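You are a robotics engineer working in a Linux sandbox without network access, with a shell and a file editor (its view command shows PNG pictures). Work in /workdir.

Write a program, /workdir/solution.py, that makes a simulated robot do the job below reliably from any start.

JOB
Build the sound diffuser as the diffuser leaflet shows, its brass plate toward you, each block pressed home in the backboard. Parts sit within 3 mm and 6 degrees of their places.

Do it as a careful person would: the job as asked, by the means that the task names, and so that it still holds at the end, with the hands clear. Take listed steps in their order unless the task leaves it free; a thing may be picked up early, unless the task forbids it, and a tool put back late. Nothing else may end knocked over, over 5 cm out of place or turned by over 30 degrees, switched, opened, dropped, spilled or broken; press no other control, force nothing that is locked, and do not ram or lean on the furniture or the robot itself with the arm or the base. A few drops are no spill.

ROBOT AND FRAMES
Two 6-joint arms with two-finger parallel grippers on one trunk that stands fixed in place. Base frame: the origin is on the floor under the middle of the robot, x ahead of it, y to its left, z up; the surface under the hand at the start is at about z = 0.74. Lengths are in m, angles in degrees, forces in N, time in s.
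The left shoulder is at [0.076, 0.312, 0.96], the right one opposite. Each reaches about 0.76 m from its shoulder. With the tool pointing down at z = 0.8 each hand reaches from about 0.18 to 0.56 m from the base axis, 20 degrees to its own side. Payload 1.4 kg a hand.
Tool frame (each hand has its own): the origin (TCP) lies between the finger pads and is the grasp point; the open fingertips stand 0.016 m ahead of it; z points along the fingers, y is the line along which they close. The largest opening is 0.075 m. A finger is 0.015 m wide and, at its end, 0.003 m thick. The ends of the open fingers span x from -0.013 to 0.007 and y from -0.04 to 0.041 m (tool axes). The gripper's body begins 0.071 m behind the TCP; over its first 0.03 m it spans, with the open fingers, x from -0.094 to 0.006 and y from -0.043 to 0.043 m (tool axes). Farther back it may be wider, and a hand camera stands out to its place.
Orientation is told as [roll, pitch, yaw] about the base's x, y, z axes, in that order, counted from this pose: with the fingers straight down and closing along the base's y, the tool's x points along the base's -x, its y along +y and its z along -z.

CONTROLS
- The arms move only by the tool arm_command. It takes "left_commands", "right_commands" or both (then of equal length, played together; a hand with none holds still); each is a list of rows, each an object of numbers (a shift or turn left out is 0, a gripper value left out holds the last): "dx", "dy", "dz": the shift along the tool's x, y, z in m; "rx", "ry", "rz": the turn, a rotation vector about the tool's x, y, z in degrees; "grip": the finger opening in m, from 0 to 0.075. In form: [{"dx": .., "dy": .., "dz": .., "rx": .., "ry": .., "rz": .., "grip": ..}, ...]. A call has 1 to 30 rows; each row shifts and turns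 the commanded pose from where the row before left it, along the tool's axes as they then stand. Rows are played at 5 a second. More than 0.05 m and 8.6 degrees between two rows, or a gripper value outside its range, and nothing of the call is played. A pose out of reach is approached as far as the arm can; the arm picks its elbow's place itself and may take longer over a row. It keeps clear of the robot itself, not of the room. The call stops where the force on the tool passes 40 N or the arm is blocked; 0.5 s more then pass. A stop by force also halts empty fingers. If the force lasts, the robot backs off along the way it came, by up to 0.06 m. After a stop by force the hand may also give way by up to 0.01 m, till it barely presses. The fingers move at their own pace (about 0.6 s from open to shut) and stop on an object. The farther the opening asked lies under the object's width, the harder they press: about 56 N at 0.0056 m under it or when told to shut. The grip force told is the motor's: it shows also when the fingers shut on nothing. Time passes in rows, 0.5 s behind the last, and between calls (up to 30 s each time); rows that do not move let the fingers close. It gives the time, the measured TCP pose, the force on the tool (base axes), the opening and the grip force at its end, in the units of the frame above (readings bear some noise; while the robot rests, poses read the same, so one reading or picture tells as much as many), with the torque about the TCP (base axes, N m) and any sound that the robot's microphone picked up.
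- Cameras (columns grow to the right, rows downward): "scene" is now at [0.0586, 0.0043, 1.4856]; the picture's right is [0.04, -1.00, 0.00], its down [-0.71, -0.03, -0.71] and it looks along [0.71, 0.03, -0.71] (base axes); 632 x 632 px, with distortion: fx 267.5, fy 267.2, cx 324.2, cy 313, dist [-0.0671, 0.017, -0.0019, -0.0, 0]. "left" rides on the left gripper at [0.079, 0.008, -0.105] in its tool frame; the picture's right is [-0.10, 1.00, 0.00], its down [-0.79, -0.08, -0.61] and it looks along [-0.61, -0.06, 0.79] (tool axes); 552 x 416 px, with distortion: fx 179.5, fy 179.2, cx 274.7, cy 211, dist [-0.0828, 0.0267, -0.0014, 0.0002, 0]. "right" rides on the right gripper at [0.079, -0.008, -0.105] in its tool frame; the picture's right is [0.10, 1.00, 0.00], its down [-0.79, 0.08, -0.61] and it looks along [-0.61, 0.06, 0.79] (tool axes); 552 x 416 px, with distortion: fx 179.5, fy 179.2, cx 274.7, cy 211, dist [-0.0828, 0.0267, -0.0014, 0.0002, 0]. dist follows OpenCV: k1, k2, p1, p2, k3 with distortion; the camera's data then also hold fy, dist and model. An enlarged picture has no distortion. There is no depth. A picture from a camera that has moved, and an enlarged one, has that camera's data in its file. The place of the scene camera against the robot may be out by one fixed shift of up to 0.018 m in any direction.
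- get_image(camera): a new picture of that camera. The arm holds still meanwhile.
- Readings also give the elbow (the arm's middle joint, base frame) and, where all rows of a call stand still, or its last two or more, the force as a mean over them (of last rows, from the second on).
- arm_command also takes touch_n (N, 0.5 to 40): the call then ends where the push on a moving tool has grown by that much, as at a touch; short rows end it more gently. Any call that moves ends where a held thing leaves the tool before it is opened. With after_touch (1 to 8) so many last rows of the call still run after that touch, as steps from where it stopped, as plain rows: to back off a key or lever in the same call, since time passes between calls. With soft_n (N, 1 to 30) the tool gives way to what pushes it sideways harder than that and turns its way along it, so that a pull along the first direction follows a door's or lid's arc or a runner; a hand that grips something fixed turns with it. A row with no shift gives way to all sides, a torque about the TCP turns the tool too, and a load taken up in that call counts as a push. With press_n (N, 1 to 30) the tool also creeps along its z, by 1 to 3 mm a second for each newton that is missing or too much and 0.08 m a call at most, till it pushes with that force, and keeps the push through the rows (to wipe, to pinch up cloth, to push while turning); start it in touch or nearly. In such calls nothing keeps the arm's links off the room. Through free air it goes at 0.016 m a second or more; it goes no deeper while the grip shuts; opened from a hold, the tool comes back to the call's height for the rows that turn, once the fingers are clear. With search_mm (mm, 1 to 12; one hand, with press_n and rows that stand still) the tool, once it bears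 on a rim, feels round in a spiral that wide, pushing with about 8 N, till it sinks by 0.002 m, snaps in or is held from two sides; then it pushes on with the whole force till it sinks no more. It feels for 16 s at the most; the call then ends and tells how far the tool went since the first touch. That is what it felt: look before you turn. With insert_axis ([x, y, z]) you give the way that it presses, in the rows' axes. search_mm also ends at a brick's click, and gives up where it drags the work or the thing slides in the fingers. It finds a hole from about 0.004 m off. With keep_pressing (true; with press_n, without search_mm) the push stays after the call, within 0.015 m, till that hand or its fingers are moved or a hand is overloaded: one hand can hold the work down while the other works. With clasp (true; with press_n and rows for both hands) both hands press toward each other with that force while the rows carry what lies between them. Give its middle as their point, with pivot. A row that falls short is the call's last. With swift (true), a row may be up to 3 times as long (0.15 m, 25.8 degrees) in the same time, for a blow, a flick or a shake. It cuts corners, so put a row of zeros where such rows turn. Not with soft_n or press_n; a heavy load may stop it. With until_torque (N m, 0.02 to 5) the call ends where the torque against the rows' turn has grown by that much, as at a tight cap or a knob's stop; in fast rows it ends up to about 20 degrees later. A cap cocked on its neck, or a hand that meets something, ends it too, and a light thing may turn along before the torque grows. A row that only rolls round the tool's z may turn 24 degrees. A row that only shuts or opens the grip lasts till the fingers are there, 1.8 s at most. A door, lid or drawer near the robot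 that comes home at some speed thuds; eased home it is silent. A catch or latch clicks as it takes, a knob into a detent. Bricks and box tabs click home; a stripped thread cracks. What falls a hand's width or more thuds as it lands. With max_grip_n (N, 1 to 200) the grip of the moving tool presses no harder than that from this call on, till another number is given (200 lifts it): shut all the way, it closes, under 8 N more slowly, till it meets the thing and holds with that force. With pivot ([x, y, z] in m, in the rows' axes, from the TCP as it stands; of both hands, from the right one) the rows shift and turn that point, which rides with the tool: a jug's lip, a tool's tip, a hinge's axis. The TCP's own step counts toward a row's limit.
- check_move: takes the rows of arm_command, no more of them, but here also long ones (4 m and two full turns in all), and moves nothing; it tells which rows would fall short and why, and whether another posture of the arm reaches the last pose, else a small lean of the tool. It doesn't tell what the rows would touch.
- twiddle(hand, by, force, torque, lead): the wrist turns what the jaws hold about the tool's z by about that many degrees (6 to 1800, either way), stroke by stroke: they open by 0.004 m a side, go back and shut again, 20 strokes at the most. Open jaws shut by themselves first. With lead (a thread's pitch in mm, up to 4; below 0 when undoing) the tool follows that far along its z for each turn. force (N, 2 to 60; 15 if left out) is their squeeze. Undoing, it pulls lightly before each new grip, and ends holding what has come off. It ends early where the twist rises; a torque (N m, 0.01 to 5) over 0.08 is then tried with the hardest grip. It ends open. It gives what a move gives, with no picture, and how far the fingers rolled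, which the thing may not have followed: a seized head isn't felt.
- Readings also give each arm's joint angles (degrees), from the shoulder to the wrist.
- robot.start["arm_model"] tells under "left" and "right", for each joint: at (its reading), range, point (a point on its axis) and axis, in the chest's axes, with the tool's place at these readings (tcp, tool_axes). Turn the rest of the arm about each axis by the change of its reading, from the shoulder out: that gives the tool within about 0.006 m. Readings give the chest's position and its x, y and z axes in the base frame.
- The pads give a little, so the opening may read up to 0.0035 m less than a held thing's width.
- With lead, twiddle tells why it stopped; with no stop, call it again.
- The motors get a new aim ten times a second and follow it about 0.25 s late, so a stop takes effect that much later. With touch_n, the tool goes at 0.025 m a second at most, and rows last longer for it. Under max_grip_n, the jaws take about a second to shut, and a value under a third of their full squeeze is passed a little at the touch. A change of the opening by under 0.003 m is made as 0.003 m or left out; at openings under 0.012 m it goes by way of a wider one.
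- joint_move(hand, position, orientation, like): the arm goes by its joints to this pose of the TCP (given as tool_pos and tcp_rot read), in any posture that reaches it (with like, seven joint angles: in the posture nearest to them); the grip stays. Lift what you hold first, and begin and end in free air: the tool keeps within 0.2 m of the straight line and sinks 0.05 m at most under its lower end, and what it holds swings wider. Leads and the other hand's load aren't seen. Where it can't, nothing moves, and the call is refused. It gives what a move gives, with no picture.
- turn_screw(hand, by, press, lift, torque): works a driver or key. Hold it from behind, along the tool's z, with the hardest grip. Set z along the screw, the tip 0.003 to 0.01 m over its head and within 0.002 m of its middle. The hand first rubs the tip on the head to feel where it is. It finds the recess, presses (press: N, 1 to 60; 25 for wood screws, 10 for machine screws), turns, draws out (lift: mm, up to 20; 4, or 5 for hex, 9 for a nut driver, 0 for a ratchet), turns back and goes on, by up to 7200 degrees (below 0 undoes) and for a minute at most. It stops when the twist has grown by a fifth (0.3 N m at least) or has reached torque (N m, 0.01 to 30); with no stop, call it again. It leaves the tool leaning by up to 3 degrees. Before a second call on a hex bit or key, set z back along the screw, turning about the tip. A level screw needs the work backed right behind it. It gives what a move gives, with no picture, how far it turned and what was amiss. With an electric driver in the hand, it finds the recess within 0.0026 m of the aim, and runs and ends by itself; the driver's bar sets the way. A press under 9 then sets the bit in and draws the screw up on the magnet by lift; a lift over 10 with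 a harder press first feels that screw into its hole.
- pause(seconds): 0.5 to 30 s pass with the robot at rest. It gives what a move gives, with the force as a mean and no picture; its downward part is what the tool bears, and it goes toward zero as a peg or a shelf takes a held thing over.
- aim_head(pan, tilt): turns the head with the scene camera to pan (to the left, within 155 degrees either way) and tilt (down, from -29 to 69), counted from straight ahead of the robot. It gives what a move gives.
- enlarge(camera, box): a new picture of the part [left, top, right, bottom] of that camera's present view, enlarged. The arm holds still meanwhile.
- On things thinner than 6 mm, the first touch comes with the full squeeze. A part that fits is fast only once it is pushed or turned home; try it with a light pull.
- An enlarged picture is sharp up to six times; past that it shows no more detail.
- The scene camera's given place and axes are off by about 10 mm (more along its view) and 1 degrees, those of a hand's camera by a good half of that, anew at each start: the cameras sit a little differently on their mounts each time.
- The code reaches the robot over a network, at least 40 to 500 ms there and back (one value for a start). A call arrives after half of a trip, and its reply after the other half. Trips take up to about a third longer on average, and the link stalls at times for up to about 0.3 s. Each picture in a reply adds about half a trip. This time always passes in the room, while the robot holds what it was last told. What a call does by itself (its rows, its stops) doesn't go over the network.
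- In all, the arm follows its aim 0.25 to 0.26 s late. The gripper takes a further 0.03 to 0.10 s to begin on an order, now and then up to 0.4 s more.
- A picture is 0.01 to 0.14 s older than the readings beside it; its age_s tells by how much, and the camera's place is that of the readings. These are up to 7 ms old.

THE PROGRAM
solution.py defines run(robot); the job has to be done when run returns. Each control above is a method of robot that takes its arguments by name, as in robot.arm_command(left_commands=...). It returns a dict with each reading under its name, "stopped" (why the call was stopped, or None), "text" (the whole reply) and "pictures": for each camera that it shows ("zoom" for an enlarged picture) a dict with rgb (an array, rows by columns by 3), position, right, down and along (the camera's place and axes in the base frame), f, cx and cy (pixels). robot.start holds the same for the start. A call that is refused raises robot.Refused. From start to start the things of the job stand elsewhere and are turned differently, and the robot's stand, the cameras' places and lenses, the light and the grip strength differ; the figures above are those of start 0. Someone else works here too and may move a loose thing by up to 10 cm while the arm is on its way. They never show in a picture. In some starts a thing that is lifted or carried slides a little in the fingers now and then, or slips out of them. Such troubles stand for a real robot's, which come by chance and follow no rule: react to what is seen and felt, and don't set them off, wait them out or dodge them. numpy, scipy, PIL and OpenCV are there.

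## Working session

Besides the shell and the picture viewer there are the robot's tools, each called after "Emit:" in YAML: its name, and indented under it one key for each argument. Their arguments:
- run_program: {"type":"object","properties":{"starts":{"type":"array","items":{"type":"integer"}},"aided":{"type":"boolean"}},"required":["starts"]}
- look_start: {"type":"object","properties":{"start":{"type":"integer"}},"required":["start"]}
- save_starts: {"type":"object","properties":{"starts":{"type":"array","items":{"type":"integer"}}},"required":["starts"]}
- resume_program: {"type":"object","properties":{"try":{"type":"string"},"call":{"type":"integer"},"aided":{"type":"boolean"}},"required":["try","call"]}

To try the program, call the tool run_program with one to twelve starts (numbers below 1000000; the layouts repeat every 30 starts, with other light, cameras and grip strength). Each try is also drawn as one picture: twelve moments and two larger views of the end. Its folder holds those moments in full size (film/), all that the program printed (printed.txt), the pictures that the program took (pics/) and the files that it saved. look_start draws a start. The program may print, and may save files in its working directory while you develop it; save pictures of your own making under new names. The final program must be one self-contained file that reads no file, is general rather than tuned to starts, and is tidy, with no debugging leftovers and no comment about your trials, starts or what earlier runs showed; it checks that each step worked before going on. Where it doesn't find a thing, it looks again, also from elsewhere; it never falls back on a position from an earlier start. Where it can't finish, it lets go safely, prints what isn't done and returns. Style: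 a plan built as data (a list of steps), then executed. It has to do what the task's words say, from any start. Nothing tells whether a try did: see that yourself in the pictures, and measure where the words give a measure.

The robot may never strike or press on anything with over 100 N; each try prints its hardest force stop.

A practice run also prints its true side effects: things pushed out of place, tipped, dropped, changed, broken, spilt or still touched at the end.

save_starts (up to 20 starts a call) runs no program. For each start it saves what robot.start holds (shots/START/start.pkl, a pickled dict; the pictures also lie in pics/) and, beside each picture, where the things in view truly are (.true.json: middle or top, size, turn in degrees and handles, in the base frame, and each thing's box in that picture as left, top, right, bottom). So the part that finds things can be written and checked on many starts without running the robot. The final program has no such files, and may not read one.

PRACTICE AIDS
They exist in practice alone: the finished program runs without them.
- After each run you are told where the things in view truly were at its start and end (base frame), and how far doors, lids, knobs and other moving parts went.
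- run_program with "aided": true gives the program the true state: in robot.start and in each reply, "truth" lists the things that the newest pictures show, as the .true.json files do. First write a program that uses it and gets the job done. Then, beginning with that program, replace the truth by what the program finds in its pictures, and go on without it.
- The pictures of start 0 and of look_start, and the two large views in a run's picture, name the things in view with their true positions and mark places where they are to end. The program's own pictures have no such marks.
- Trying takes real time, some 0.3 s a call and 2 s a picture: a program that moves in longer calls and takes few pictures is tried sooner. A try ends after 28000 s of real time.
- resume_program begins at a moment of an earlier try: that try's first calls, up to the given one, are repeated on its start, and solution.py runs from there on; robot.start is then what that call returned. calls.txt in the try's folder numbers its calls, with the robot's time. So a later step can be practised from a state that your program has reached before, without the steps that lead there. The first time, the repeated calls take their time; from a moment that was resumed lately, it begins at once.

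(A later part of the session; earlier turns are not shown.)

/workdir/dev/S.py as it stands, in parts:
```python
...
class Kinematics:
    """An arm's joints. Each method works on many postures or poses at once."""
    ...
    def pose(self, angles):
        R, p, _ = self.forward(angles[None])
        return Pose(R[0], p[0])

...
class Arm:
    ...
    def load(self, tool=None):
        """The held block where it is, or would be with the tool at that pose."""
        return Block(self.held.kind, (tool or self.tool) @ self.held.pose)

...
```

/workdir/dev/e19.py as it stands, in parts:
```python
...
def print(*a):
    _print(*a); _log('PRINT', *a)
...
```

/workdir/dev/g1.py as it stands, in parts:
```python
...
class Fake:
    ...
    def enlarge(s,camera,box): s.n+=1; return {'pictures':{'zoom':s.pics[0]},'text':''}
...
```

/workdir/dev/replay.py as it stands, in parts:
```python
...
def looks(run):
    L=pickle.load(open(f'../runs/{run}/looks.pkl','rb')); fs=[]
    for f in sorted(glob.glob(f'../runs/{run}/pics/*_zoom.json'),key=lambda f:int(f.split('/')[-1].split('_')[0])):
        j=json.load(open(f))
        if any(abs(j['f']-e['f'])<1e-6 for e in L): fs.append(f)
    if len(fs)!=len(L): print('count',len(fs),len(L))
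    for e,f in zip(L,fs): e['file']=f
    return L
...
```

```bash
cd /workdir; cat dev/p7_b_planner.py; cat dev/p7_a_scene.py
```

```text
# ---------------------------------------------------------------- choosing blocks, hands and grips

STANDING = [turn(np.radians(yaw) * Z) for yaw in range(0, 360, 30)]
LYING = [turn(yaw * Z) @ turn(pitch * Y) for yaw in (0, np.pi) for pitch in (-np.pi / 2, np.pi / 2)]
# What it costs to move a block that is in the way, or to lay one down before it can be stood up.
DETOUR = 8.0
# The point, in the tool's axes, about which the hand's camera sees a whole block clear of the fingers.
IN_FULL_VIEW = np.array([0.016, 0, 0.15])


@dataclass
class Take:
    """How an arm is to take a block: the block's pose with the chosen sides along y, and the tool's pose in that.

    The block goes to its socket, or else to a free spot on the table about as far to the left as near says.
    """
    arm: Arm
    block: Block
    pose: Pose
    grip: Pose
    cost: float
    opening: float = OPEN
    near: float = None

    @property
    def tool(self):
        return self.pose @ self.grip


@dataclass
class Place:
    """Where a block is to be let go, and how it will then rest."""
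    release: Pose
    rest: Pose
    cost: float


@dataclass
class Viewpoint:
    arm: Arm
    tool: Pose
    cost: float


def cheapest(options):
    return min(filter(None, options), key=lambda option: option.cost, default=None)


class Planner:
    def __init__(self, scene, failures=None):
        self.scene, self.arms, self.failures = scene, scene.arms, [] if failures is None else failures

    def alone(self, block):
        return Planner(self.scene.having([block]), self.failures)

    @contextlib.contextmanager
    def attempt(self, tool):
        """Notes the tool's pose as one to be shunned if what is done there ends in trouble."""
        self.failures.append(tool)
        yield
        self.failures.pop()

    def failure_cost(self, tool):
        """What it costs that an attempt has failed before with the tool at about this pose."""
        return 10 * sum(np.linalg.norm(failed.twist_to(tool) / np.repeat([0.025, 0.25], 3)) < 1
                        for failed in self.failures)

    def way_is_open(self, arm, block, grip, start, goal):
        """Whether the arm can carry the block in that grip from the one pose to the other."""
        points = np.vstack([gripper_points(SIDE, arm.side), block_points(Block(block.kind, grip.inverse()))])
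        way = route(start @ grip, goal @ grip, points, Relief(self.scene.obstacles(block), CLEAR + 0.005))
        return np.isfinite(arm.strain(way)).all()

    def viewpoint(self, block):
        """The arm, and the pose of its tool, whose camera shows the whole block with the least in the way."""
        solids, points = solids_of(self.scene.bodies(without=block)), block_points(block)
        tools = [leaning(block.middle, tilt, np.radians(yaw)) @ Pose(np.eye(3), -IN_FULL_VIEW)
                 for tilt in (-20, -5, 10, 25, 40) for yaw in range(-60, 61, 30)]
        tools = [tool.shifted(max(OVER_ALL - tool.p[2], 0) * Z) for tool in tools
                 if Relief([ROBOT_BODY], CLEAR).lift(tool.apply(gripper_points(WIDE_OPEN, 0))) < 0]
        costs = [awkwardness(tool) + 2 * (tool.R[0, 2] < 0) + self.failure_cost(tool) for tool in tools]
        return cheapest(Viewpoint(arm, tool, cost + 20 * hidden((tool @ arm.mount).p, points, solids).mean())
                        for arm in self.arms for tool, cost in zip(tools, arm.strain(tools) + costs) if cost < np.inf)

    # ------------------------------------------------------------ to the socket

    def take_for(self, kind, cell):
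        """The way to take a standing block for the cell, such that the other cells of this kind can be served too."""
        scene, board = self.scene, self.scene.board
        cells = [other for other, wanted in scene.design.items() if wanted == kind and other not in board.seated]
        blocks = [block for block in scene.loose if block.kind == kind and block.standing]
        blocks = [block for block in blocks if board.bears(block)][:1] or blocks
        if not blocks or overlaps(Block(kind, board.seat(cell)), scene.obstacles(without=blocks[0])):
            return None
        grips, grip_costs = top_grips(kind)
        room = Room(scene.obstacles(without=blocks[0] if len(blocks) == 1 else None))
        place = np.array([room.costs(arm, kind, [(board.seat(other), grip) for other in cells for grip in grips])
                          for arm in self.arms]).reshape(2, len(cells), 1, 1, len(grips))
        pick = np.zeros((2, 1, len(blocks), 4, len(grips)))
        for k, block in enumerate(blocks):
            room = Room(scene.obstacles(without=block))
            pairs = list(itertools.product([quarter_turns(block.pose, count) for count in range(4)], grips))
            extra = [4 * pose.yaw ** 2 + self.failure_cost(pose @ grip) for pose, grip in pairs]
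            for a, arm in enumerate(self.arms):
                pick[a, 0, k] = (room.costs(arm, kind, pairs) + extra).reshape(4, -1)
        costs = place + pick + grip_costs
        rows, columns = linear_sum_assignment(np.minimum(costs.min(axis=(0, 3, 4)), 100))
        matched = np.arange(len(blocks)) == dict(zip(rows, columns)).get(cells.index(cell))
        own = costs[:, cells.index(cell)]
        for flat in np.argsort(own + 50 * ~matched[:, None, None], axis=None)[:np.isfinite(own).sum()]:
            a, k, count, g = np.unravel_index(flat, own.shape)
            pose = quarter_turns(blocks[k].pose, count)
            if self.way_is_open(self.arms[a], blocks[k], grips[g], pose, board.seat(cell)):
                return Take(self.arms[a], blocks[k], pose, grips[g], own[a, k, count, g])
        return None

    def grip_serves(self, arm, cell):
        """Whether the block, as it now lies in the fingers, can be brought home in the cell."""
        grip = arm.held.pose.inverse()
        tool = self.scene.board.seat(cell) @ grip
        return (arm.held.kind == self.scene.design[cell] and not arm.held.doubted and slant(tool) < MOST_SLANT + 4
                and grip.p[2] < arm.held.height + 0.008 and arm.reaches([tool, tool.shifted(0.04 * Z)])
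                and Relief(self.scene.obstacles(), -0.002).lift(tool.apply(gripper_points(SIDE, arm.side))) <= 0)

    # ------------------------------------------------------------ to the table

    def takes(self, block, near):
        """The ways to take a block, however it lies.

        Where there is no room to come square to the block, the hand comes askew, and shutting it turns the block.
        """
        room, others = Room(self.scene.obstacles()), self.scene.obstacles(without=block)
        grips = list(zip(*side_grips(block.kind)))
        approaches = [(0, Z, OPEN + 0.004, 0), (0, Z, WIDE_OPEN, 1.5)]
        for way in (-1, 1):
            approaches += [(15 * way, block.pose.R[:, 2], OPEN + 0.004, 6), (20 * way, Z, WIDE_OPEN, 9)]
        for skew, axis, opening, extra in approaches:
            options = []
            for count, (grip, cost) in itertools.product(range(4), grips):
                pose = quarter_turns(block.pose, count)
                tool = (pose @ grip).nudged(np.r_[0, 0, 0, np.radians(skew) * axis])
                if slant(tool) >= MOST_SLANT or skew and overlaps(Block(block.kind, tool @ grip.inverse()), others):
                    continue
                cost += extra + awkwardness(tool) + self.failure_cost(tool)
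                options.append((pose, pose.inverse() @ tool, cost))
            for arm in self.arms:
                costs = room.costs(arm, block.kind, [option[:2] for option in options], opening)
                yield from (Take(arm, block, pose, grip, cost + more, opening, near)
                            for (pose, grip, cost), more in zip(options, costs) if np.isfinite(more))

    def ways_down(self, arm, tool, held, ways):
        """Those of the ways to rest that a block in this hold can be let go in, with all their costs but the spot's."""
        points, grip = gripper_points(OPEN + 0.008, arm.side), held.inverse()
        return [Place(release, rest, cost + awkwardness(there) + 0.5 * np.sum(tool.twist_to(there)[3:] ** 2))
                for rest, release, cost in ways for there in [release @ grip]
                if slant(there) < MOST_SLANT + 20 and there.p[2] + (points @ there.R[2]).min() > 0.003]

    def places(self, arm, block, tool, held, ways, near):
        """Places for a block in that hold on the free table in front of the tray, the best first."""
        others = [box for other in self.scene.loose if other is not block for box in other.boxes()]
        spots = [spot for spot in self.scene.tray.pose.apply(grid((0, 0.5), 0.06) - [TRAY[0] / 2 + 0.06, 0, TRAY[2]])
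                 if abs(spot[1]) < 0.47 and all(box.distance(spot + 0.02 * Z) > 0.05 for box in others)]
        places = sorted((Place(way.release.shifted(spot), way.rest.shifted(spot), way.cost + 12 * abs(spot[1] - near))
                         for way in self.ways_down(arm, tool, held, ways) for spot in spots),
                        key=lambda place: place.cost)[:200]
        costs = Room(self.scene.obstacles(without=block)).costs(
            arm, block.kind, [(place.release, held.inverse()) for place in places], OPEN + 0.008)
        costs += [place.cost + self.failure_cost(place.release @ held.inverse()) for place in places]
        best = {}
        for k in np.argsort(costs)[:np.isfinite(costs).sum()]:
            best.setdefault((*places[k].rest.p.round(3), *places[k].rest.R[:, 2].round(1)), k)
        for k in list(best.values())[:12]:
            if self.way_is_open(arm, block, held.inverse(), tool @ held, places[k].release):
                yield replace(places[k], cost=costs[k])

    def cost_to_stand(self, kind, rest, near):
        """What it would cost to stand up a block that has been laid down like this."""
        block = Block(kind, rest)
        planner = Planner(self.scene.having(self.scene.loose + [block]), self.failures)
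        take = planner.take_to_move(block, near, directly=True)
        return take.cost if take else 100

    def place_for(self, arm, near):
        """Where to put the held block: standing if that can be done, else lying, else just as it is held."""
        block, as_held = arm.load(), [attitude @ arm.load().pose.R for attitude in STANDING]
        for attitudes in (STANDING, LYING, as_held):
            aside = 0.2 * arm.side if attitudes is LYING else near
            places = self.places(arm, block, arm.tool, arm.held.pose, ways_to_rest(block.kind, attitudes), aside)
            if attitudes is LYING:
                places = [replace(place, cost=place.cost + self.cost_to_stand(block.kind, place.rest, near))
                          for place in itertools.islice(places, 8)]
            place = cheapest(places)
            if place:
                return place
        raise Trouble(f"there is no place to put the {block.name} down")

    def take_to_move(self, block, near, directly=False):
        """The way to take the block so as to stand it up in the open, or to lay it where that can be done next."""
        takes, best = sorted(self.takes(block, near), key=lambda take: take.cost)[:150], None
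        holds = [(take, squared_up(take.grip.inverse())) for take in takes]
        detour = 4 * DETOUR if block.put_down else DETOUR
        for attitudes, extra in ((STANDING, 0), (LYING, detour))[:1 if directly or block.standing else 2]:
            ways = list(ways_to_rest(block.kind, attitudes))
            bounds = [take.cost + extra + min([way.cost for way in self.ways_down(take.arm, take.tool, held, ways)],
                                              default=np.inf) for take, held in holds]
            for k in np.argsort(bounds)[:20]:
                take, held = holds[k]
                if bounds[k] + 1 >= (best.cost if best else np.inf):
                    break
                place = next(self.places(take.arm, block, take.tool, held, ways, near), None)
                best = cheapest([best, place and replace(take, cost=take.cost + extra + place.cost)])
        return best

    # ------------------------------------------------------------ what comes first

    def hindrances(self, take, *poses):
        """The loose blocks that would be in the open hand's way with the taken block at any of the poses."""
        points = np.vstack([(pose @ take.grip).apply(gripper_points(take.opening, take.arm.side)) for pose in poses])
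        return [block for block in self.scene.loose
                if block is not take.block and Relief(block.boxes(), 0.003).lift(points) > 0]

    def take_to_clear(self, block, near=None, depth=2):
        """The way to move the block to the table, by default well out of the way; or first one that hems it in."""
        near = np.copysign(0.45, block.pose.p[1]) if near is None else near
        take = self.take_to_move(block, near)
        free = self.alone(block).take_to_move(block, near) if depth else None
        if free and not (take and take.cost < free.cost + DETOUR):
            first = cheapest(self.take_to_clear(other, None, depth - 1) for other in self.hindrances(free, free.pose))
            return cheapest([take, first])
        return take

    def next_take(self, kind, cell):
        """The block to take next: one for the cell, unless something has to be set right or out of the way first."""
        board, loose = self.scene.board, self.scene.loose
        wanted, seat = [block for block in loose if block.kind == kind], board.seat(cell)
        for block in loose:
            if not block.standing if block in wanted else board.bears(block):
                first = self.take_to_clear(block, seat.p[1] if block in wanted else None)
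                if first:
                    return first
        take, firsts = self.take_for(kind, cell), []
        for block in [take.block] if take else [block for block in wanted if block.standing]:
            free = self.alone(block).take_for(kind, cell)
            if take and not (free and take.cost > free.cost + DETOUR):
                return take
            firsts += [self.take_to_clear(other) for other in self.hindrances(free, free.pose, seat)] if free else []
            firsts += [] if take and block.put_down else [self.take_to_clear(block, seat.p[1])]
        return cheapest(firsts + [take])


# ---------------------------------------------------------------- what is where

WORK_MIDDLE = np.array([0.55, 0.0, FLOOR_Z])
# Ever wider searches for a hand's true pose: a shift along x, the most swing, the rolls, how many poses to fit,
# and the support that ends the search.
HAND_SEARCHES = [(0, 2.5, (0,), 1, 0.66)] + [(shift, 11, (-6, -3, 0, 3, 6), 3, 0.8) for shift in (0, -0.022, 0.022)]


class Scene:
    """The design and the things on the table, as the cameras have shown them."""

    def __init__(self, link):
        self.head, self.arms = Head(link), link.arms
        self.design, self.board, self.tray, self.leaflet, self.loose = {}, None, None, None, []
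        self.reference, self.refuted = None, []

    def bodies(self, without=None):
        return [body for body in [self.board, self.tray] + self.loose if body and body is not without]

    def obstacles(self, without=None):
        fixed = [ROBOT_BODY, self.leaflet] if self.leaflet else [ROBOT_BODY]
        return fixed + [box for body in self.bodies(without) for box in body.boxes()]

    def having(self, blocks):
        """The scene as it would be with just these loose blocks."""
        scene = copy.copy(self)
        scene.loose = blocks
        return scene

    def lacking(self):
        """How many blocks of each kind the design needs beyond those that are seated, held or found."""
        known = list(self.board.seated.values()) + [block.kind for block in self.loose]
        known += [arm.held.kind for arm in self.arms if arm.held]
        return Counter(self.design.values()) - Counter(known)

    def read_leaflet(self):
        for pan, tilt in ((0, 55), (25, 45), (-25, 45)):
            self.head.aim(pan, tilt)
            view = self.head.view(WORK_MIDDLE @ turn(-np.radians(pan) * Z), 0.62)
            found = read_plan_view(view)
            if found:
                foot = view.ground_point(found[1][2:].mean(axis=0), TABLE_Z + 0.02)
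                closer = read_plan_view(self.head.view(foot + 0.04 * Z, 0.16))
                if closer and closer[0] == found[0]:
                    self.design = closer[0]
                    self.leaflet = Box(upright(*foot, 0), np.array([0, -0.1, -0.02]), np.array([0.1, 0.3, 0.25]))
                    return self.head.aim(0, 55) if pan else None
        raise Trouble("the leaflet's view from above was not found")

    def find_board(self, view):
        board = Board(IDENTITY, self.design)
        board.seated = self.board.seated if self.board else {}
        searches = [(WORK_MIDDLE + (BOARD[2] + 0.001) * Z, (0.2, 0.3), np.radians(yaws))
                    for yaws in (range(-12, 13, 4), range(-44, 45, 4))]
        if self.board:
            searches.insert(0, (self.board.pose.p, 0.012, [self.board.pose.yaw]))
        for middle, reach, yaws in searches:
            pose_search(view, board, [], [upright(*middle, yaw) for yaw in yaws], grid(reach, 0.004))
            rig = view.rig
            if support_of(fit(view, FIXED if self.board else spread(0, 0.012, 0, 0), [(board, spread(0.01, 0, 0, 2))],
                              lambda: solids_of([board]), narrowing(3))) > 0.6:
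                self.board = board
                return
            view.rig = rig
        raise Trouble("the backboard was not found with its plate toward the robot")

    def find_tray(self, view):
        """Finds the tray round the backboard; the two together also tell how the head camera sits."""
        self.tray = Tray(IDENTITY)
        yaws = self.board.pose.yaw + np.radians(range(-12, 13))
        poses = [upright(*self.board.pose.p[:2], FLOOR_Z, yaw) for yaw in yaws]
        pose_search(view, self.tray, solids_of([self.board]), poses, grid((0.1, 0.26), 0.004))
        bodies = self.bodies()
        fit(view, spread(0.01, 0.012, 1, 0), [(body, spread(0.02, 0, 0, 3)) for body in bodies],
            lambda: solids_of(bodies), narrowing(3))
        self.head.note_sighting(view)

    def hands(self):
        """The solids of the grippers and of what they hold."""
        return ([solid for arm in self.arms for solid in gripper_solids(arm.tool, arm.gap)]
                + solids_of([arm.load() for arm in self.arms if arm.held]))

    def near_tray(self, points):
        area = Box(self.tray.pose, np.array([-0.4, -0.5, -1]), np.array([0.15, 0.5, 1]))
        return (area.distance(points) < 0) & (self.leaflet.distance(points) > 0.015)

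    def in_sockets(self, kind):
        """The ways in which a block of the kind could stand in a free socket."""
        return [Block(kind, self.board.seat(cell).shifted(height * Z)) for cell in self.design
                if cell not in self.board.seated for height in (0.001, 0.005, 0.009)]

    def find_loose(self, views, attitudes=ATTITUDES, like=None, least=SURE):
        """Adds the lacking blocks that the views show, or only one that is about where the given block was."""
        def within(points):
            return self.near_tray(points) & (np.linalg.norm(points - like.middle, axis=-1) < 0.07 if like else True)

        found = True
        while found and self.lacking():
            wanted, candidates = Counter([like.kind]) if like else self.lacking(), []
            for view in views:
                search = Search(view, self.bodies(), self.hands(), self.reference)
                blocks = [search.near(like)] if like else []
                for kind, count in wanted.items():
                    blocks += [*search.candidates(kind, attitudes, within, 20 + 4 * count), *self.in_sockets(kind)]
                candidates += [(block, search) for block in blocks]
            found = best_blocks(candidates, wanted, self.obstacles() + (self.refuted if least < SURE else []), least)
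            self.loose += found
            if like:
                break

    def still_there(self, view, block):
        """Whether the head's picture shows the block where it was, or cannot tell."""
        around, twin = solids_of(self.bodies(without=block)) + self.hands(), Block(block.kind, block.pose)
        (count, support), = fit(view, FIXED, [(twin, spread(0.003, 0, 0, 3))], lambda: around + solids_of([twin]),
                                narrowing(2))
        return not block.doubted and (count < 8 or support > 0.65)

    def survey(self):
        """Finds the backboard and the loose blocks, with both hands out of the head's view."""
        view = self.head.view(WORK_MIDDLE, 0.62)
        self.find_board(view)
        if not self.tray:
            self.find_tray(view)
            self.reference = board_colour(view, self.board, solids_of(self.bodies()))
            self.find_loose([view], UPRIGHT)
            for block in self.loose:
                block.examined = True
        else:
            self.loose = [block for block in self.loose if self.still_there(view, block)]
        for back in (0, 0.24):
            if self.lacking():
                self.find_loose(self.close_views(back))

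    def close_views(self, back):
        return [self.head.view(self.tray.pose.apply([-back, aside, 0]), 0.32) for aside in (0.24, -0.24)]

    def add_faint_finds(self):
        """Adds what is only faintly like a lacking block, for a hand's camera to confirm or refute."""
        count = len(self.loose)
        if self.lacking():
            self.find_loose(self.close_views(0.1), least=FAINT)
        for block in self.loose[count:]:
            block.faint = True

    def check_diffuser(self):
        view = self.head.view(self.board.pose.p + 0.03 * Z, 0.2)
        self.find_board(view)
        blocks = self.board.blocks()
        for (row, column), block in zip(self.board.seated, blocks):
            edges = edge_agreement(view, block, solids_of(other for other in blocks if other is not block))
            if len(edges) >= 10 and edges.mean() < 0.35:
                raise Trouble(f"the {block.name} of row {row + 1}, column {column + 1} does not show in its place")

    def seen_by_hand(self, arm, view):
        """All that can hide an edge from the hand's camera."""
        held = [arm.load(view.rig)] if arm.held else []
        return solids_of([self.board] + self.loose + held) + gripper_solids(view.rig, arm.gap)

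    def match(self, arm, view, wide):
        """Moves the view's rig and the loose blocks to where the picture shows them; tells how each body agrees."""
        bodies, solids = [self.board] + self.loose, functools.partial(self.seen_by_hand, arm, view)
        starts, guess = [body.pose for body in bodies], view.rig
        movers = [(self.board, FIXED)] + [
            (block, spread(0.002, 0, 0, 1.5) if is_flat(block.pose.R) else spread(0.003, 0.003, 3, 3))
            for block in self.loose]
        tries = []
        for shift, reach, rolls, count, enough in HAND_SEARCHES[wide:]:
            view.rig = guess.shifted(shift * X)
            for rig in swing_search(view, bodies, solids(), reach, rolls)[:count]:
                view.rig = rig
                results = fit(view, spread(0.012, 0.012, 3, 3), movers, solids, narrowing(10))
                tries.append((support_of(results), view.rig, [body.pose for body in bodies], results))
                for body, pose in zip(bodies, starts):
                    body.pose = pose
            support, view.rig, poses, results = max(tries, key=lambda entry: entry[0])
            if support > enough:
                break
        if support < 0.5:
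            view.rig = guess
            raise Trouble(f"the {arm.hand} hand's picture does not show the things where they were")
        results = dict(zip(bodies, results))
        for body, pose in zip(bodies, poses):
            if results[body][1] > 0.55:
                body.pose = pose
            elif results[body][0] >= 10 and body is not self.board:
                results[body] = max(results[body], look_nearby(view, body, solids), key=lambda result: result[1])
        return results

    def place_hand(self, arm, view, target, wide):
        """Matches the hand's picture, and makes sure that the target and all that shows well are where they were."""
        for wide in (False, True)[wide:]:
            astray = [body for body, (count, support) in self.match(arm, view, wide).items()
                      if (count >= 10 and support < 0.45 if body is target else count >= 20 and support < 0.35
                          and not body.doubted)]
            if not astray:
                return
        astray[0].doubted = True
        raise Trouble(f"the {astray[0].name} is not where it was")

    def check_load(self, arm, view):
        """Corrects how the block lies in the fingers."""
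        around = solids_of([self.board] + self.loose) + gripper_solids(view.rig, arm.gap)
        pose, support = locate_held(view, arm.held, around)
        arm.held.doubted = support < 0.4
        if support > 0.5:
            arm.held.pose = pose

    def look(self, arm, target=None, wide=False):
        """Corrects the tool's pose, the things near it and the held block from a picture of the hand's camera."""
        view = arm.view()
        solids = self.seen_by_hand(arm, view)
        if target or sum(len(edge_points(view, body, solids)) for body in [self.board] + self.loose) > 60:
            self.place_hand(arm, view, target, wide)
            arm.note_sighting(view.rig)
        if arm.held:
            self.check_load(arm, view)
        return view

    def examine(self, arm, block):
        """Finds the block anew with the hand's camera, which shows better than the head's how it lies."""
        self.loose.remove(block)
        count = len(self.loose)
        self.find_loose([self.look(arm)], like=block)
        if len(self.loose) == count and block.faint:
            self.refuted.append(block.boxes()[0])
        elif len(self.loose) == count:
            self.loose.append(block)
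        for found in self.loose[count:]:
            found.examined, found.put_down = True, block.put_down
```

```bash
cd /workdir; ls runs/042_start108/pics | grep json | tr '\n' ' ' | cut -c1-2500; echo; cat runs/042_start108/pics/380_zoom.json; python3 - <<'E'
import json,glob,numpy as np
np.set_printoptions(precision=4, suppress=True, linewidth=200)
for f in sorted(glob.glob('/workdir/runs/042_start108/pics/*_zoom.json')):
    n=int(f.split('/')[-1][:3])
    if 355<=n<=401:
        d=json.load(open(f)); print(n, d.get('position'), d.get('along'), d.get('age_s'))
E
```

```text
000_left.json 000_right.json 000_scene.json 005_scene.json 006_zoom.json 007_zoom.json 008_zoom.json 011_zoom.json 013_zoom.json 017_zoom.json 019_zoom.json 023_zoom.json 025_zoom.json 032_zoom.json 034_zoom.json 038_zoom.json 047_zoom.json 049_zoom.json 056_zoom.json 058_zoom.json 062_zoom.json 066_zoom.json 070_zoom.json 072_zoom.json 080_zoom.json 082_zoom.json 088_zoom.json 090_zoom.json 095_zoom.json 103_zoom.json 105_zoom.json 111_zoom.json 113_zoom.json 115_zoom.json 118_zoom.json 120_zoom.json 127_zoom.json 129_zoom.json 135_zoom.json 137_zoom.json 139_zoom.json 141_zoom.json 144_zoom.json 152_zoom.json 154_zoom.json 160_zoom.json 162_zoom.json 164_zoom.json 166_zoom.json 168_zoom.json 176_zoom.json 179_zoom.json 186_zoom.json 187_zoom.json 188_zoom.json 191_zoom.json 194_zoom.json 196_zoom.json 201_zoom.json 207_zoom.json 210_zoom.json 212_zoom.json 217_zoom.json 223_zoom.json 225_zoom.json 227_zoom.json 233_zoom.json 240_zoom.json 243_zoom.json 247_zoom.json 249_zoom.json 251_zoom.json 257_zoom.json 263_zoom.json 266_zoom.json 268_zoom.json 273_zoom.json 275_zoom.json 277_zoom.json 279_zoom.json 281_zoom.json 289_zoom.json 291_zoom.json 296_zoom.json 298_zoom.json 300_zoom.json 303_zoom.json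 305_zoom.json 307_zoom.json 309_zoom.json 316_zoom.json 318_zoom.json 324_zoom.json 326_zoom.json 328_zoom.json 330_zoom.json 332_zoom.json 334_zoom.json 336_zoom.json 343_zoom.json 345_zoom.json 350_zoom.json 352_zoom.json 354_zoom.json 356_zoom.json 358_zoom.json 360_zoom.json 362_zoom.json 369_zoom.json 371_zoom.json 376_zoom.json 378_zoom.json 380_zoom.json 382_zoom.json 384_zoom.json 387_zoom.json 389_zoom.json 392_zoom.json 399_zoom.json 401_zoom.json 406_zoom.json 408_zoom.json 411_zoom.json 413_zoom.json 416_zoom.json 418_zoom.json 420_zoom.json 422_zoom.json 425_zoom.json 426_zoom.json 429_zoom.json 432_zoom.json 435_zoom.json 437_zoom.json 440_zoom.json 442_zoom.json 444_zoom.json 446_zoom.json 452_zoom.json 454_zoom.json 460_zoom.json 462_zoom.json 464_zoom.json 466_zoom.json 468_zoom.json 470_zoom.json 472_zoom.json 474_zoom.json 476_zoom.json 478_zoom.json 481_zoom.json 489_zoom.json 491_zoom.json 496_zoom.json 498_zoom.json 500_zoom.json 502_zoom.json 504_zoom.json 506_zoom.json 508_zoom.json 510_zoom.json 513_zoom.json 520_zoom.json 

{"position": [0.3643, -0.0799, 0.9696], "right": [-0.046, 0.9989, -0.0126], "down": [0.5177, 0.0347, 0.8548], "along": [0.8543, 0.0327, -0.5187], "f": 281.4, "cx": 275.6, "cy": 276.7, "age_s": 0.082}356 [0.3481, 0.0086, 0.9387] [0.9351, 0.0324, -0.353] 0.098
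358 [0.3486, 0.0054, 0.9237] [0.9362, 0.0333, -0.3498] 0.079
360 [0.3488, 0.005, 0.9126] [0.9357, 0.037, -0.3507] 0.068
362 [0.3477, 0.0071, 0.8992] [0.9351, 0.0354, -0.3528] 0.1
369 [0.3382, -0.2827, 0.968] [0.8486, -0.039, -0.5277] 0.088
371 [0.3359, -0.2842, 0.9323] [0.8498, -0.0354, -0.5261] 0.083
376 [0.3616, -0.0767, 1.0062] [0.8544, 0.0333, -0.5186] 0.092
378 [0.3623, -0.0778, 0.9894] [0.8522, 0.0354, -0.5219] 0.073
380 [0.3643, -0.0799, 0.9696] [0.8543, 0.0327, -0.5187] 0.082
382 [0.3636, -0.0791, 0.9568] [0.8539, 0.0357, -0.5192] 0.081
384 [0.3633, -0.0781, 0.9457] [0.8555, 0.0303, -0.5169] 0.069
387 [0.3627, -0.0756, 0.9474] [0.855, 0.0322, -0.5175] 0.07
389 [0.3621, -0.0752, 0.9336] [0.8526, 0.0356, -0.5215] 0.093
392 [0.3621, -0.0777, 0.9166] [0.8575, 0.0321, -0.5135] 0.095
399 [0.392, 0.2105, 0.9462] [0.9949, 0.0203, -0.0996] 0.077
401 [0.3932, 0.2149, 0.9225] [0.9937, 0.0025, -0.1119] 0.081
```

```bash
cd /workdir; python3 - <<'E'
import pickle,json,glob,numpy as np
np.set_printoptions(precision=4, suppress=True, linewidth=200)
P=pickle.load(open('runs/042_start108/looks.pkl','rb'))
for p in P:
    if 355<=p['n']<=401: print(p['n'], p['hand'], p['read'][1], p['read'][0][:,2])
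for f in sorted(glob.glob('/workdir/runs/042_start108/pics/*_zoom.json')):
    n=int(f.split('/')[-1][:3])
    if 399<=n<=445:
        d=json.load(open(f)); print(n, d.get('position'), d.get('along'), d.get('age_s'))
E
```

```text
355 left [0.5237 0.2127 0.9318] [ 0.7257  0.0238 -0.6876]
357 left [0.5247 0.2147 0.9065] [ 0.7174  0.0186 -0.6964]
362 left [ 0.5431 -0.0544  0.9703] [ 0.7054 -0.0702 -0.7053]
364 left [ 0.554  -0.0587  0.9598] [ 0.7263 -0.1003 -0.68  ]
367 left [ 0.5514 -0.0516  0.9671] [ 0.7077 -0.0823 -0.7017]
369 left [ 0.5516 -0.0513  0.92  ] [ 0.6831 -0.062  -0.7277]
371 left [ 0.5536 -0.0533  0.983 ] [ 0.7048 -0.0815 -0.7047]
373 left [0.2797 0.4376 0.9284] [ 0.4612  0.1017 -0.8814]
377 left [ 0.5509 -0.0549  0.975 ] [ 0.7033 -0.0933 -0.7048]
380 left [ 0.5592 -0.0584  0.9737] [ 0.7345 -0.1008 -0.671 ]
381 left [ 0.561  -0.0602  0.9738] [ 0.7403 -0.1059 -0.6638]
386 left [ 0.5462 -0.0522  0.9626] [ 0.6899 -0.0779 -0.7197]
389 left [ 0.5565 -0.056   0.9636] [ 0.7251 -0.0992 -0.6815]
391 left [ 0.5477 -0.0487  0.9356] [ 0.6843 -0.0687 -0.726 ]
394 left [ 0.5492 -0.0499  0.9251] [ 0.6792 -0.064  -0.7311]
396 left [ 0.5521 -0.0522  0.9143] [ 0.6938 -0.072  -0.7165]
398 left [ 0.5521 -0.0517  0.9041] [ 0.6947 -0.0706 -0.7158]
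400 left [ 0.5516 -0.0511  0.8909] [ 0.7008 -0.0737 -0.7095]
399 [0.392, 0.2105, 0.9462] [0.9949, 0.0203, -0.0996] 0.077
401 [0.3932, 0.2149, 0.9225] [0.9937, 0.0025, -0.1119] 0.081
406 [0.4122, -0.0441, 0.9879] [0.9895, -0.0734, -0.1243] 0.072
408 [0.4226, -0.0483, 0.973] [0.9931, -0.074, -0.0915] 0.077
411 [0.4204, -0.0417, 0.9842] [0.9902, -0.0705, -0.1201] 0.067
413 [0.4212, -0.0419, 0.9418] [0.9855, -0.0666, -0.1561] 0.072
416 [0.4226, -0.0434, 1.0006] [0.9898, -0.0706, -0.1242] 0.085
418 [0.1603, 0.4395, 0.9859] [0.9051, -0.0118, -0.4251] 0.086
420 [0.0452, -0.0, 1.4686] [0.5744, -0.0003, -0.8186] 0.065
422 [0.42, -0.0441, 0.9927] [0.9892, -0.077, -0.1249] 0.077
425 [0.4276, -0.0485, 0.9854] [0.9944, -0.07, -0.0796] 0.078
426 [0.4293, -0.0502, 0.9843] [0.995, -0.0708, -0.0704] 0.09
429 [0.0452, -0.0, 1.4686] [0.5744, -0.0003, -0.8186] 0.069
432 [0.4157, -0.0418, 0.983] [0.9866, -0.0741, -0.1451] 0.093
435 [0.4251, -0.0457, 0.9771] [0.9929, -0.0729, -0.0935] 0.068
437 [0.4173, -0.0391, 0.9571] [0.9858, -0.0678, -0.1539] 0.077
440 [0.4189, -0.0406, 0.9476] [0.9847, -0.0663, -0.1611] 0.098
442 [0.4214, -0.0435, 0.9341] [0.9881, -0.0614, -0.1408] 0.072
444 [0.4214, -0.0425, 0.9237] [0.9881, -0.0649, -0.1395] 0.078
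```

```bash
cd /workdir/dev; export OMP_NUM_THREADS=1 OPENBLAS_NUM_THREADS=1; ls ../shots | head; cat > osc.py <<'E'
import pickle,glob,sys,numpy as np
import S
np.set_printoptions(precision=1, suppress=True, linewidth=200)
st=pickle.load(open('../shots/0/start.pkl','rb'))
K={h:S.Kinematics(st['arm_model'][h],np.array(st['chest position'])) for h in ('left','right')}
rows=[]
for d in sorted(glob.glob('../runs/0[34]*_start*')):
    try:
        M=pickle.load(open(d+'/moves.pkl','rb')); P=pickle.load(open(d+'/looks.pkl','rb'))
    except Exception as e: continue
    byn={m['n']:m for m in M}
    for p in P:
        m=byn.get(p['n']-1)
        if m and m['hand']==p['hand']:
            a=K[m['hand']].pose(m['after']).p
            rows.append((d.split('/')[-1],p['n'],m['hand'],m['held'],np.degrees(m['after']),np.degrees(m['aimed']),(p['read'][1]-a)*1e3))
print(len(rows))
el=np.array([r[4][2] for r in rows]); dd=np.array([np.linalg.norm(r[6]) for r in rows])
for lo in range(25,140,5):
    k=(el>=lo)&(el<lo+5)
    if k.any(): print(lo,k.sum(),'med',np.median(dd[k]).round(1),'p90',np.percentile(dd[k],90).round(1),'max',dd[k].max().round(1))
for r in sorted(rows,key=lambda r:-np.linalg.norm(r[6]))[:50]: print(*r)
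pickle.dump(rows,open('osc.pkl','wb'))
E
python3 osc.py
```

```text
0
1
10
11
12
13
14
15
16
17
10743
35 25 med 1.3 p90 3.3 max 4.1
40 68 med 1.4 p90 2.5 max 4.6
45 308 med 1.1 p90 2.5 max 10.4
50 729 med 1.0 p90 2.3 max 10.0
55 1183 med 0.8 p90 1.7 max 9.2
60 1509 med 0.8 p90 1.4 max 9.6
65 1548 med 0.7 p90 1.3 max 4.2
70 1219 med 0.6 p90 1.1 max 2.7
75 571 med 0.7 p90 1.3 max 3.5
80 399 med 0.7 p90 1.4 max 3.5
85 590 med 0.8 p90 1.5 max 5.0
90 578 med 0.7 p90 1.4 max 2.7
95 449 med 0.8 p90 1.5 max 3.7
100 545 med 0.8 p90 1.6 max 4.1
105 352 med 1.1 p90 1.8 max 4.4
110 212 med 0.8 p90 1.7 max 3.3
115 157 med 0.9 p90 1.5 max 4.5
120 115 med 1.0 p90 2.1 max 4.3
125 57 med 1.3 p90 2.0 max 2.4
130 80 med 1.6 p90 2.3 max 4.1
135 21 med 1.3 p90 2.3 max 3.1
042_start117 309 left extra tall [ 38.3  55.2  45.1  44.6 116.   33.3] [ 38.1  52.4  45.7  42.3 116.9  34. ] [ 3.4 -1.8  9.6]
042_start110 294 left extra tall [ 40.2  50.9  49.   40.9 116.8  29.9] [ 39.8  48.2  49.6  38.7 117.4  30.5] [ 2.4 -2.1  9.5]
030_start29 269 left extra tall [ 39.1  52.8  50.4  39.2 114.5  26.5] [ 38.8  50.6  50.1  37.5 114.3  27.3] [ 2.9 -2.8  9.1]
040_start90 322 left extra tall [ 40.   52.   51.8  37.3 116.7  29.2] [ 39.7  48.7  53.3  34.4 116.4  29.4] [ 3.6 -1.7  8.9]
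041_start99 376 left extra tall [ 37.6  37.4  64.   43.3 111.1  29.7] [ 37.   35.1  64.4  41.  111.4  30. ] [ 3.  -2.   8.9]
041_start96 264 left extra tall [ 40.4  48.2  57.6  33.5 115.8  33.4] [ 39.9  45.8  57.9  31.2 115.4  34.3] [ 2.9 -2.   8.5]
038_start71 264 left extra tall [ 38.3  50.6  53.3  37.6 114.3  34.5] [ 38.1  47.9  54.2  35.1 114.8  35.3] [ 2.3 -1.8  8.4]
040_start86 304 left extra tall [ 36.9  44.9  47.8  57.6 110.3  35.6] [ 36.6  42.4  48.2  55.6 111.1  35.9] [ 3.1 -1.6  7.4]
036_start65 285 left extra tall [ 39.6  51.   52.5  37.4 116.4  30.2] [ 39.4  48.3  53.6  34.8 115.7  30.9] [ 2.2 -1.8  7.5]
042_start114 316 left extra tall [ 38.5  55.2  46.   43.6 115.1  30.4] [ 38.1  52.8  46.7  41.  114.8  31. ] [ 3.4 -2.6  6.6]
032_start43 433 left extra tall [ 36.7  42.4  52.7  53.4 108.7  31.1] [ 36.3  40.4  52.5  51.6 109.6  31.8] [ 2.4 -1.5  7.3]
030_start29 292 left extra tall [ 36.7  44.4  50.1  55.8 108.3  27.6] [ 36.2  41.9  50.9  53.5 108.   27.8] [ 2.3 -2.   7.1]
033_start49 280 left extra tall [ 38.5  54.9  46.4  42.4 115.   28.7] [ 38.2  51.9  47.7  39.9 114.5  29.3] [ 2.4 -1.8  6.9]
040_start86 273 left extra tall [ 39.7  51.2  51.7  38.7 116.4  35. ] [ 39.3  49.2  51.4  36.9 116.   35.9] [ 2.5 -1.6  6.9]
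030_start34 351 left extra tall [ 38.2  40.2  54.4  51.3 111.4  35.6] [ 37.7  37.9  54.9  49.1 112.2  35.8] [ 1.8 -1.1  6.7]
042_start116 317 left extra tall [ 38.1  36.7  60.   47.6 113.   34.3] [ 37.6  34.5  60.3  45.6 112.4  35. ] [ 2.  -1.2  6.6]
041_start96 291 left extra tall [ 38.1  40.4  56.   51.2 111.1  34. ] [ 38.2  38.7  55.2  49.8 112.   34.3] [ 2.1 -1.1  6.5]
042_start115 362 left extra tall [ 37.8  38.8  57.1  50.3 113.6  30.9] [ 37.5  36.7  57.8  47.9 113.1  31.4] [ 2.1 -1.4  6.1]
042_start107 319 left extra tall [ 36.5  43.   50.9  54.9 112.3  31.9] [ 36.   40.3  52.1  52.4 111.8  31.2] [ 1.6 -1.2  6.3]
038_start82 58 left None [18.7 44.8 61.5 55.8 96.9 16.1] [18.9 45.9 59.7 57.2 96.2 15.6] [ 2.7 -1.7  5.8]
030_start31 276 left extra tall [ 38.3  55.2  45.3  42.8 114.8  30.6] [ 38.   51.8  47.6  39.6 114.5  31.4] [ 2.1 -1.   6. ]
041_start100 304 left extra tall [ 36.3  41.   57.6  49.2 111.9  31.9] [ 36.1  38.2  59.1  46.5 112.5  32.6] [ 1.7 -0.9  6.1]
036_start65 308 left extra tall [ 38.1  37.2  63.6  44.  113.1  30.2] [ 37.7  35.   63.8  42.  112.5  30.4] [ 2.1 -1.5  5.8]
037_start18 48 left None [21.5 51.4 52.4 33.7 99.  13.7] [21.4 53.6 49.3 37.  98.2 13.1] [-4.6  1.3 -4. ]
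038_start75 306 left extra tall [ 36.4  42.1  55.5  50.7 111.2  28.7] [ 36.   39.8  56.2  48.6 110.9  29.1] [ 2.  -1.4  5.6]
040_start85 294 left extra tall [ 37.5  39.2  60.6  46.  112.7  29.3] [ 37.2  37.2  60.6  44.3 112.4  29.8] [ 1.7 -1.3  5.7]
040_start93 275 left extra tall [ 40.8  52.5  49.8  39.  120.   29.1] [ 40.5  49.9  50.4  36.8 119.5  29.8] [ 0.9 -1.2  5.8]
030_start28 376 left extra tall [ 36.9  40.4  55.4  50.7 108.2  35.1] [ 36.4  38.5  55.3  49.  107.6  35.5] [ 2.  -1.2  5.5]
033_start49 303 left extra tall [ 36.8  41.2  57.   49.2 111.6  28.9] [ 36.5  38.7  57.9  47.  111.4  29.5] [ 1.7 -1.2  5.6]
042_start116 290 left extra tall [ 39.8  50.4  53.4  36.3 116.8  33.9] [ 39.4  48.4  53.1  34.9 117.3  34.7] [ 2.2 -1.5  5.3]
033_start51 354 left extra tall [ 35.9  43.5  54.   51.9 110.7  27.4] [ 35.7  41.3  54.1  50.1 110.3  27.9] [ 2.6 -1.5  5.1]
040_start93 301 left extra tall [ 39.5  38.1  62.   44.9 116.9  29.4] [ 39.1  36.1  61.7  43.2 117.5  30.2] [ 1.4 -1.   5.5]
042_start114 345 left extra tall [ 37.   41.9  52.5  54.1 112.3  30.7] [ 37.3  39.9  52.7  52.3 113.3  31.3] [ 2.7 -2.1  4.6]
042_start113 284 left extra tall [ 39.3  50.1  55.3  33.8 118.7  29.7] [ 38.8  47.8  54.8  32.2 118.2  30.6] [ 2.  -1.2  5.2]
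041_start103 297 left extra tall [ 36.8  42.7  52.3  54.  108.5  31.6] [ 36.3  40.5  52.8  51.8 107.9  31.7] [ 2.8 -2.   4.5]
042_start117 330 left extra tall [ 37.   41.3  53.1  53.8 112.9  34.2] [ 36.6  38.9  54.1  51.5 113.3  34.6] [ 1.4 -0.9  5.4]
038_start82 339 left extra tall [ 37.6  41.9  55.9  49.9 113.   27.6] [ 37.2  39.   57.3  47.6 113.6  27.8] [ 2.  -1.5  5.1]
038_start78 302 left extra tall [ 38.5  37.8  58.5  48.2 110.7  33.8] [ 38.2  35.7  58.8  46.6 110.1  34.4] [ 2.1 -1.5  5. ]
036_start60 375 left extra tall [ 37.1  43.3  51.3  53.7 110.5  29.9] [ 36.7  41.3  50.5  52.6 110.7  30.1] [ 1.8 -1.   5.2]
030_start36 350 left extra tall [ 37.7  41.4  53.8  52.2 110.2  34.3] [ 37.3  38.7  55.   49.7 109.8  34.6] [ 2.2 -0.3  5. ]
038_start74 344 left extra tall [ 37.6  40.6  58.5  48.3 113.7  31.7] [ 37.1  38.4  58.8  46.3 113.2  32.2] [ 2.  -1.4  4.9]
030_start28 353 left extra tall [ 39.3  49.   56.   33.6 114.7  33.7] [ 39.   46.6  55.9  31.8 114.3  34.5] [ 2.4 -1.3  4.7]
041_start102 304 left extra tall [ 36.2  43.2  54.1  52.  112.4  27.3] [ 35.9  41.3  53.7  50.6 111.7  28. ] [ 2.  -1.4  4.9]
033_start54 305 left extra tall [ 36.5  41.2  57.8  48.9 111.6  29.3] [ 36.9  39.3  58.   46.8 112.5  30. ] [ 1.8 -1.   4.9]
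036_start68 281 left extra tall [ 39.7  51.2  52.4  36.7 116.6  30.9] [ 39.4  48.4  53.3  34.4 117.1  31.4] [ 2.1 -1.5  4.6]
030_start27 292 left extra tall [ 36.4  39.8  59.9  48.  112.   33.1] [ 36.2  37.3  61.   45.3 112.8  33.3] [ 1.3 -0.4  5.1]
030_start29 295 left extra tall [ 36.4  43.3  51.7  54.3 108.3  27.5] [ 36.   41.4  51.6  52.9 108.2  27.7] [ 1.8 -1.3  4.7]
033_start52 301 left extra tall [ 37.7  40.9  58.3  48.1 113.2  27.6] [ 37.2  38.5  58.8  46.4 114.   28.1] [ 2.7 -1.   4.3]
040_start94 275 left extra tall [ 40.6  48.1  57.   32.1 117.3  34.6] [ 40.3  45.5  57.7  30.  116.9  35.3] [ 1.5 -0.6  4.9]
038_start80 356 left extra tall [ 40.1  52.4  50.3  38.7 117.6  31.3] [ 39.7  49.6  51.1  36.4 118.5  31.8] [ 2.5 -1.3  4.3]
```

```bash
cd /workdir; cp solution.py dev/solution_042_tail.py; cat > solution.py <<'E'
import numpy as np
def show(tag, r):
    t=[(x['centre'],x['tilt']) for x in r.get('truth') or [] if x['name'].startswith('extra') and x['centre'][2]>0.85]
    print(tag, r.get('time_s'), r.get('left_tool_pos'), r.get('left_joint angles'), r.get('left_force'), t, r['pictures'].get('zoom',{}).get('position'))
def run(robot):
    show('start', robot.start); print(robot.start['text'])
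    for k in range(10):
        show('pic', robot.enlarge(camera='left', box=[110, 45, 440, 294]))
    for k in range(6):
        show('rest', robot.arm_command(left_commands=[{"dz":0.0}]))
        show('pic', robot.enlarge(camera='left', box=[110, 45, 440, 294]))
E
ls runs | tail -3
```

```text
042_start115
042_start116
042_start117
```

Emit:
resume_program:
  try: "042_start108"
  call: 376
  aided: true

```text
start 108: the program ran to its end; ended at 623 s after 22 calls; force stops 0; side effects: diffuser block6 is still touched; picture: runs/043_start108/film.png
truly, at the start (base frame, m): short block middle [0.45, 0.22, 0.768], turned -93.0 degrees; tall block middle [0.61, -0.29, 0.793], turned -93.0 degrees; medium block middle [0.53, -0.215, 0.781], turned -91.0 degrees; tall block middle [0.51, 0.295, 0.793], turned -90.0 degrees; short block middle [0.45, -0.215, 0.768], turned -89.0 degrees; medium block middle [0.45, 0.145, 0.781], turned -83.0 degrees; extra tall block middle [0.53, 0.22, 0.806], turned -86.0 degrees; short block middle [0.53, 0.145, 0.768], turned -88.0 degrees; extra tall block middle [0.51, -0.365, 0.806], turned -83.0 degrees; tall block middle [0.45, -0.29, 0.793], turned -94.0 degrees; short block middle [0.61, 0.145, 0.768], turned -95.0 degrees; extra tall block middle [0.61, 0.22, 0.806], turned -88.0 degrees; medium block middle [0.61, -0.215, 0.781], turned -96.0 degrees; tall block middle [0.53, -0.29, 0.793], turned -97.0 degrees; diffuser backboard middle [0.52, -0.035, 0.761], turned -90.0 degrees; diffuser tray middle [0.56, -0.035, 0.751], turned -90.0 degrees
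truly, at the end (base frame, m): short block middle [0.559, 0.008, 0.779], turned -89.0 degrees; tall block middle [0.475, 0.007, 0.804], turned -89.0 degrees; medium block middle [0.476, -0.035, 0.791], turned -90.0 degrees; tall block middle [0.559, 0.05, 0.804], turned -89.0 degrees; short block middle [0.477, -0.119, 0.779], turned -89.0 degrees; medium block middle [0.517, 0.05, 0.791], turned -89.0 degrees; extra tall block middle [0.554, -0.031, 0.9], turned -89.0 degrees; short block middle [0.475, 0.049, 0.779], turned -89.0 degrees; extra tall block middle [0.51, -0.365, 0.806], turned -83.0 degrees; tall block middle [0.476, -0.077, 0.804], turned -90.0 degrees; short block middle [0.518, -0.076, 0.779], turned -89.0 degrees; extra tall block middle [0.61, 0.22, 0.806], turned -88.0 degrees; medium block middle [0.56, -0.076, 0.791], turned -89.0 degrees; tall block middle [0.561, -0.118, 0.804], turned -89.0 degrees; diffuser backboard middle [0.518, -0.034, 0.761], turned -89.0 degrees; diffuser tray middle [0.56, -0.035, 0.751], turned -90.0 degrees
truly, parts that move: reel deck play button slides from 0 (shut) to 2 (open) mm: -0 at the start, -0 to -0 on the way, -0 at the end; reel deck wind button slides from 0 (shut) to 2 (open) mm: -0 at the start, -0 to -0 on the way, -0 at the end
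 -0.3914, 1.005]
right_tcp_rot: [-0.1, -26.0, -3.0]
right_force: [0.6, 0.2, 0.1]
right_ft_torque: [-0.03, 0.01, -0.08]
right_finger_gap: 0.0524
right_finger_force: 0.0
right_joint angles: [-24.0, -17.8, 0.0, 114.8, 58.5, 81.0, -19.0]
right_elbow: [0.004, -0.275, 1.2111]
left joints allow a turn about the tool's z of: [20.0, -80.0]
chest position: [-0.0001, 0.0, 0.9601]
chest axes: [[1.0, 0.0, 0.0], [0.0, 1.0, 0.0], [0.0, 0.0, 1.0]]
head pan, tilt: [0.0, 54.9]
pic None None None None [([0.545, -0.023, 0.872], 4)] [ 0.42   -0.0439  0.9931]
pic None None None None [([0.543, -0.022, 0.874], 5)] [ 0.4178 -0.0424  0.9887]
pic None None None None [([0.547, -0.025, 0.882], 3)] [ 0.418  -0.0424  0.9894]
pic None None None None [([0.55, -0.027, 0.888], 2)] [ 0.4179 -0.0423  0.9893]
pic None None None None [([0.552, -0.029, 0.895], 1)] [ 0.4178 -0.0423  0.9893]
pic None None None None [([0.554, -0.03, 0.9], 1)] [ 0.4185 -0.0428  0.991 ]
pic None None None None [([0.554, -0.03, 0.9], 1)] [ 0.4184 -0.0427  0.991 ]
pic None None None None [([0.554, -0.03, 0.9], 1)] [ 0.4184 -0.0427  0.991 ]
pic None None None None [([0.554, -0.03, 0.9], 1)] [ 0.4184 -0.0428  0.991 ]
pic None None None None [([0.554, -0.03, 0.9], 1)] [ 0.4184 -0.0428  0.991 ]
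rest 617.5 [0.5489, -0.0533, 0.9711] [39.7, 54.4, 0.0, 34.8, 51.3, 112.3, 34.4] [-2.8, 3.5, -1.9] [([0.554, -0.03, 0.9], 1)] None
pic None None None None [([0.554, -0.03, 0.9], 1)] [ 0.4184 -0.0429  0.9911]
rest 618.6 [0.5489, -0.0534, 0.9711] [39.7, 54.4, 0.0, 34.7, 51.3, 112.3, 34.5] [-2.5, 2.4, -2.8] [([0.554, -0.031, 0.9], 1)] None
pic None None None None [([0.554, -0.031, 0.9], 1)] [ 0.4184 -0.043   0.9911]
rest 619.7 [0.5489, -0.0535, 0.9712] [39.7, 54.4, 0.0, 34.7, 51.3, 112.3, 34.5] [-2.8, 2.3, -2.6] [([0.554, -0.031, 0.9], 1)] None
pic None None None None [([0.554, -0.031, 0.9], 1)] [ 0.4184 -0.043   0.9911]
rest 620.8 [0.5489, -0.0536, 0.9712] [39.7, 54.4, 0.0, 34.7, 51.3, 112.3, 34.5] [-2.0, 2.3, -2.1] [([0.554, -0.031, 0.9], 1)] None
pic None None None None [([0.554, -0.031, 0.9], 1)] [ 0.4184 -0.0431  0.9911]
rest 621.8 [0.5489, -0.0537, 0.9713] [39.7, 54.4, 0.0, 34.7, 51.3, 112.3, 34.5] [-2.8, 2.1, -2.6] [([0.554, -0.031, 0.9], 1)] None
pic None None None None [([0.554, -0.031, 0.9], 1)] [ 0.4183 -0.0432  0.9911]
rest 622.9 [0.5489, -0.0537, 0.9713] [39.7, 54.5, 0.0, 34.6, 51.3, 112.3, 34.5] [-2.3, 2.3, -1.4] [([0.554, -0.031, 0.9], 1)] None
pic None None None None [([0.554, -0.031, 0.9], 1)] [ 0.4183 -0.0433  0.9912]
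```

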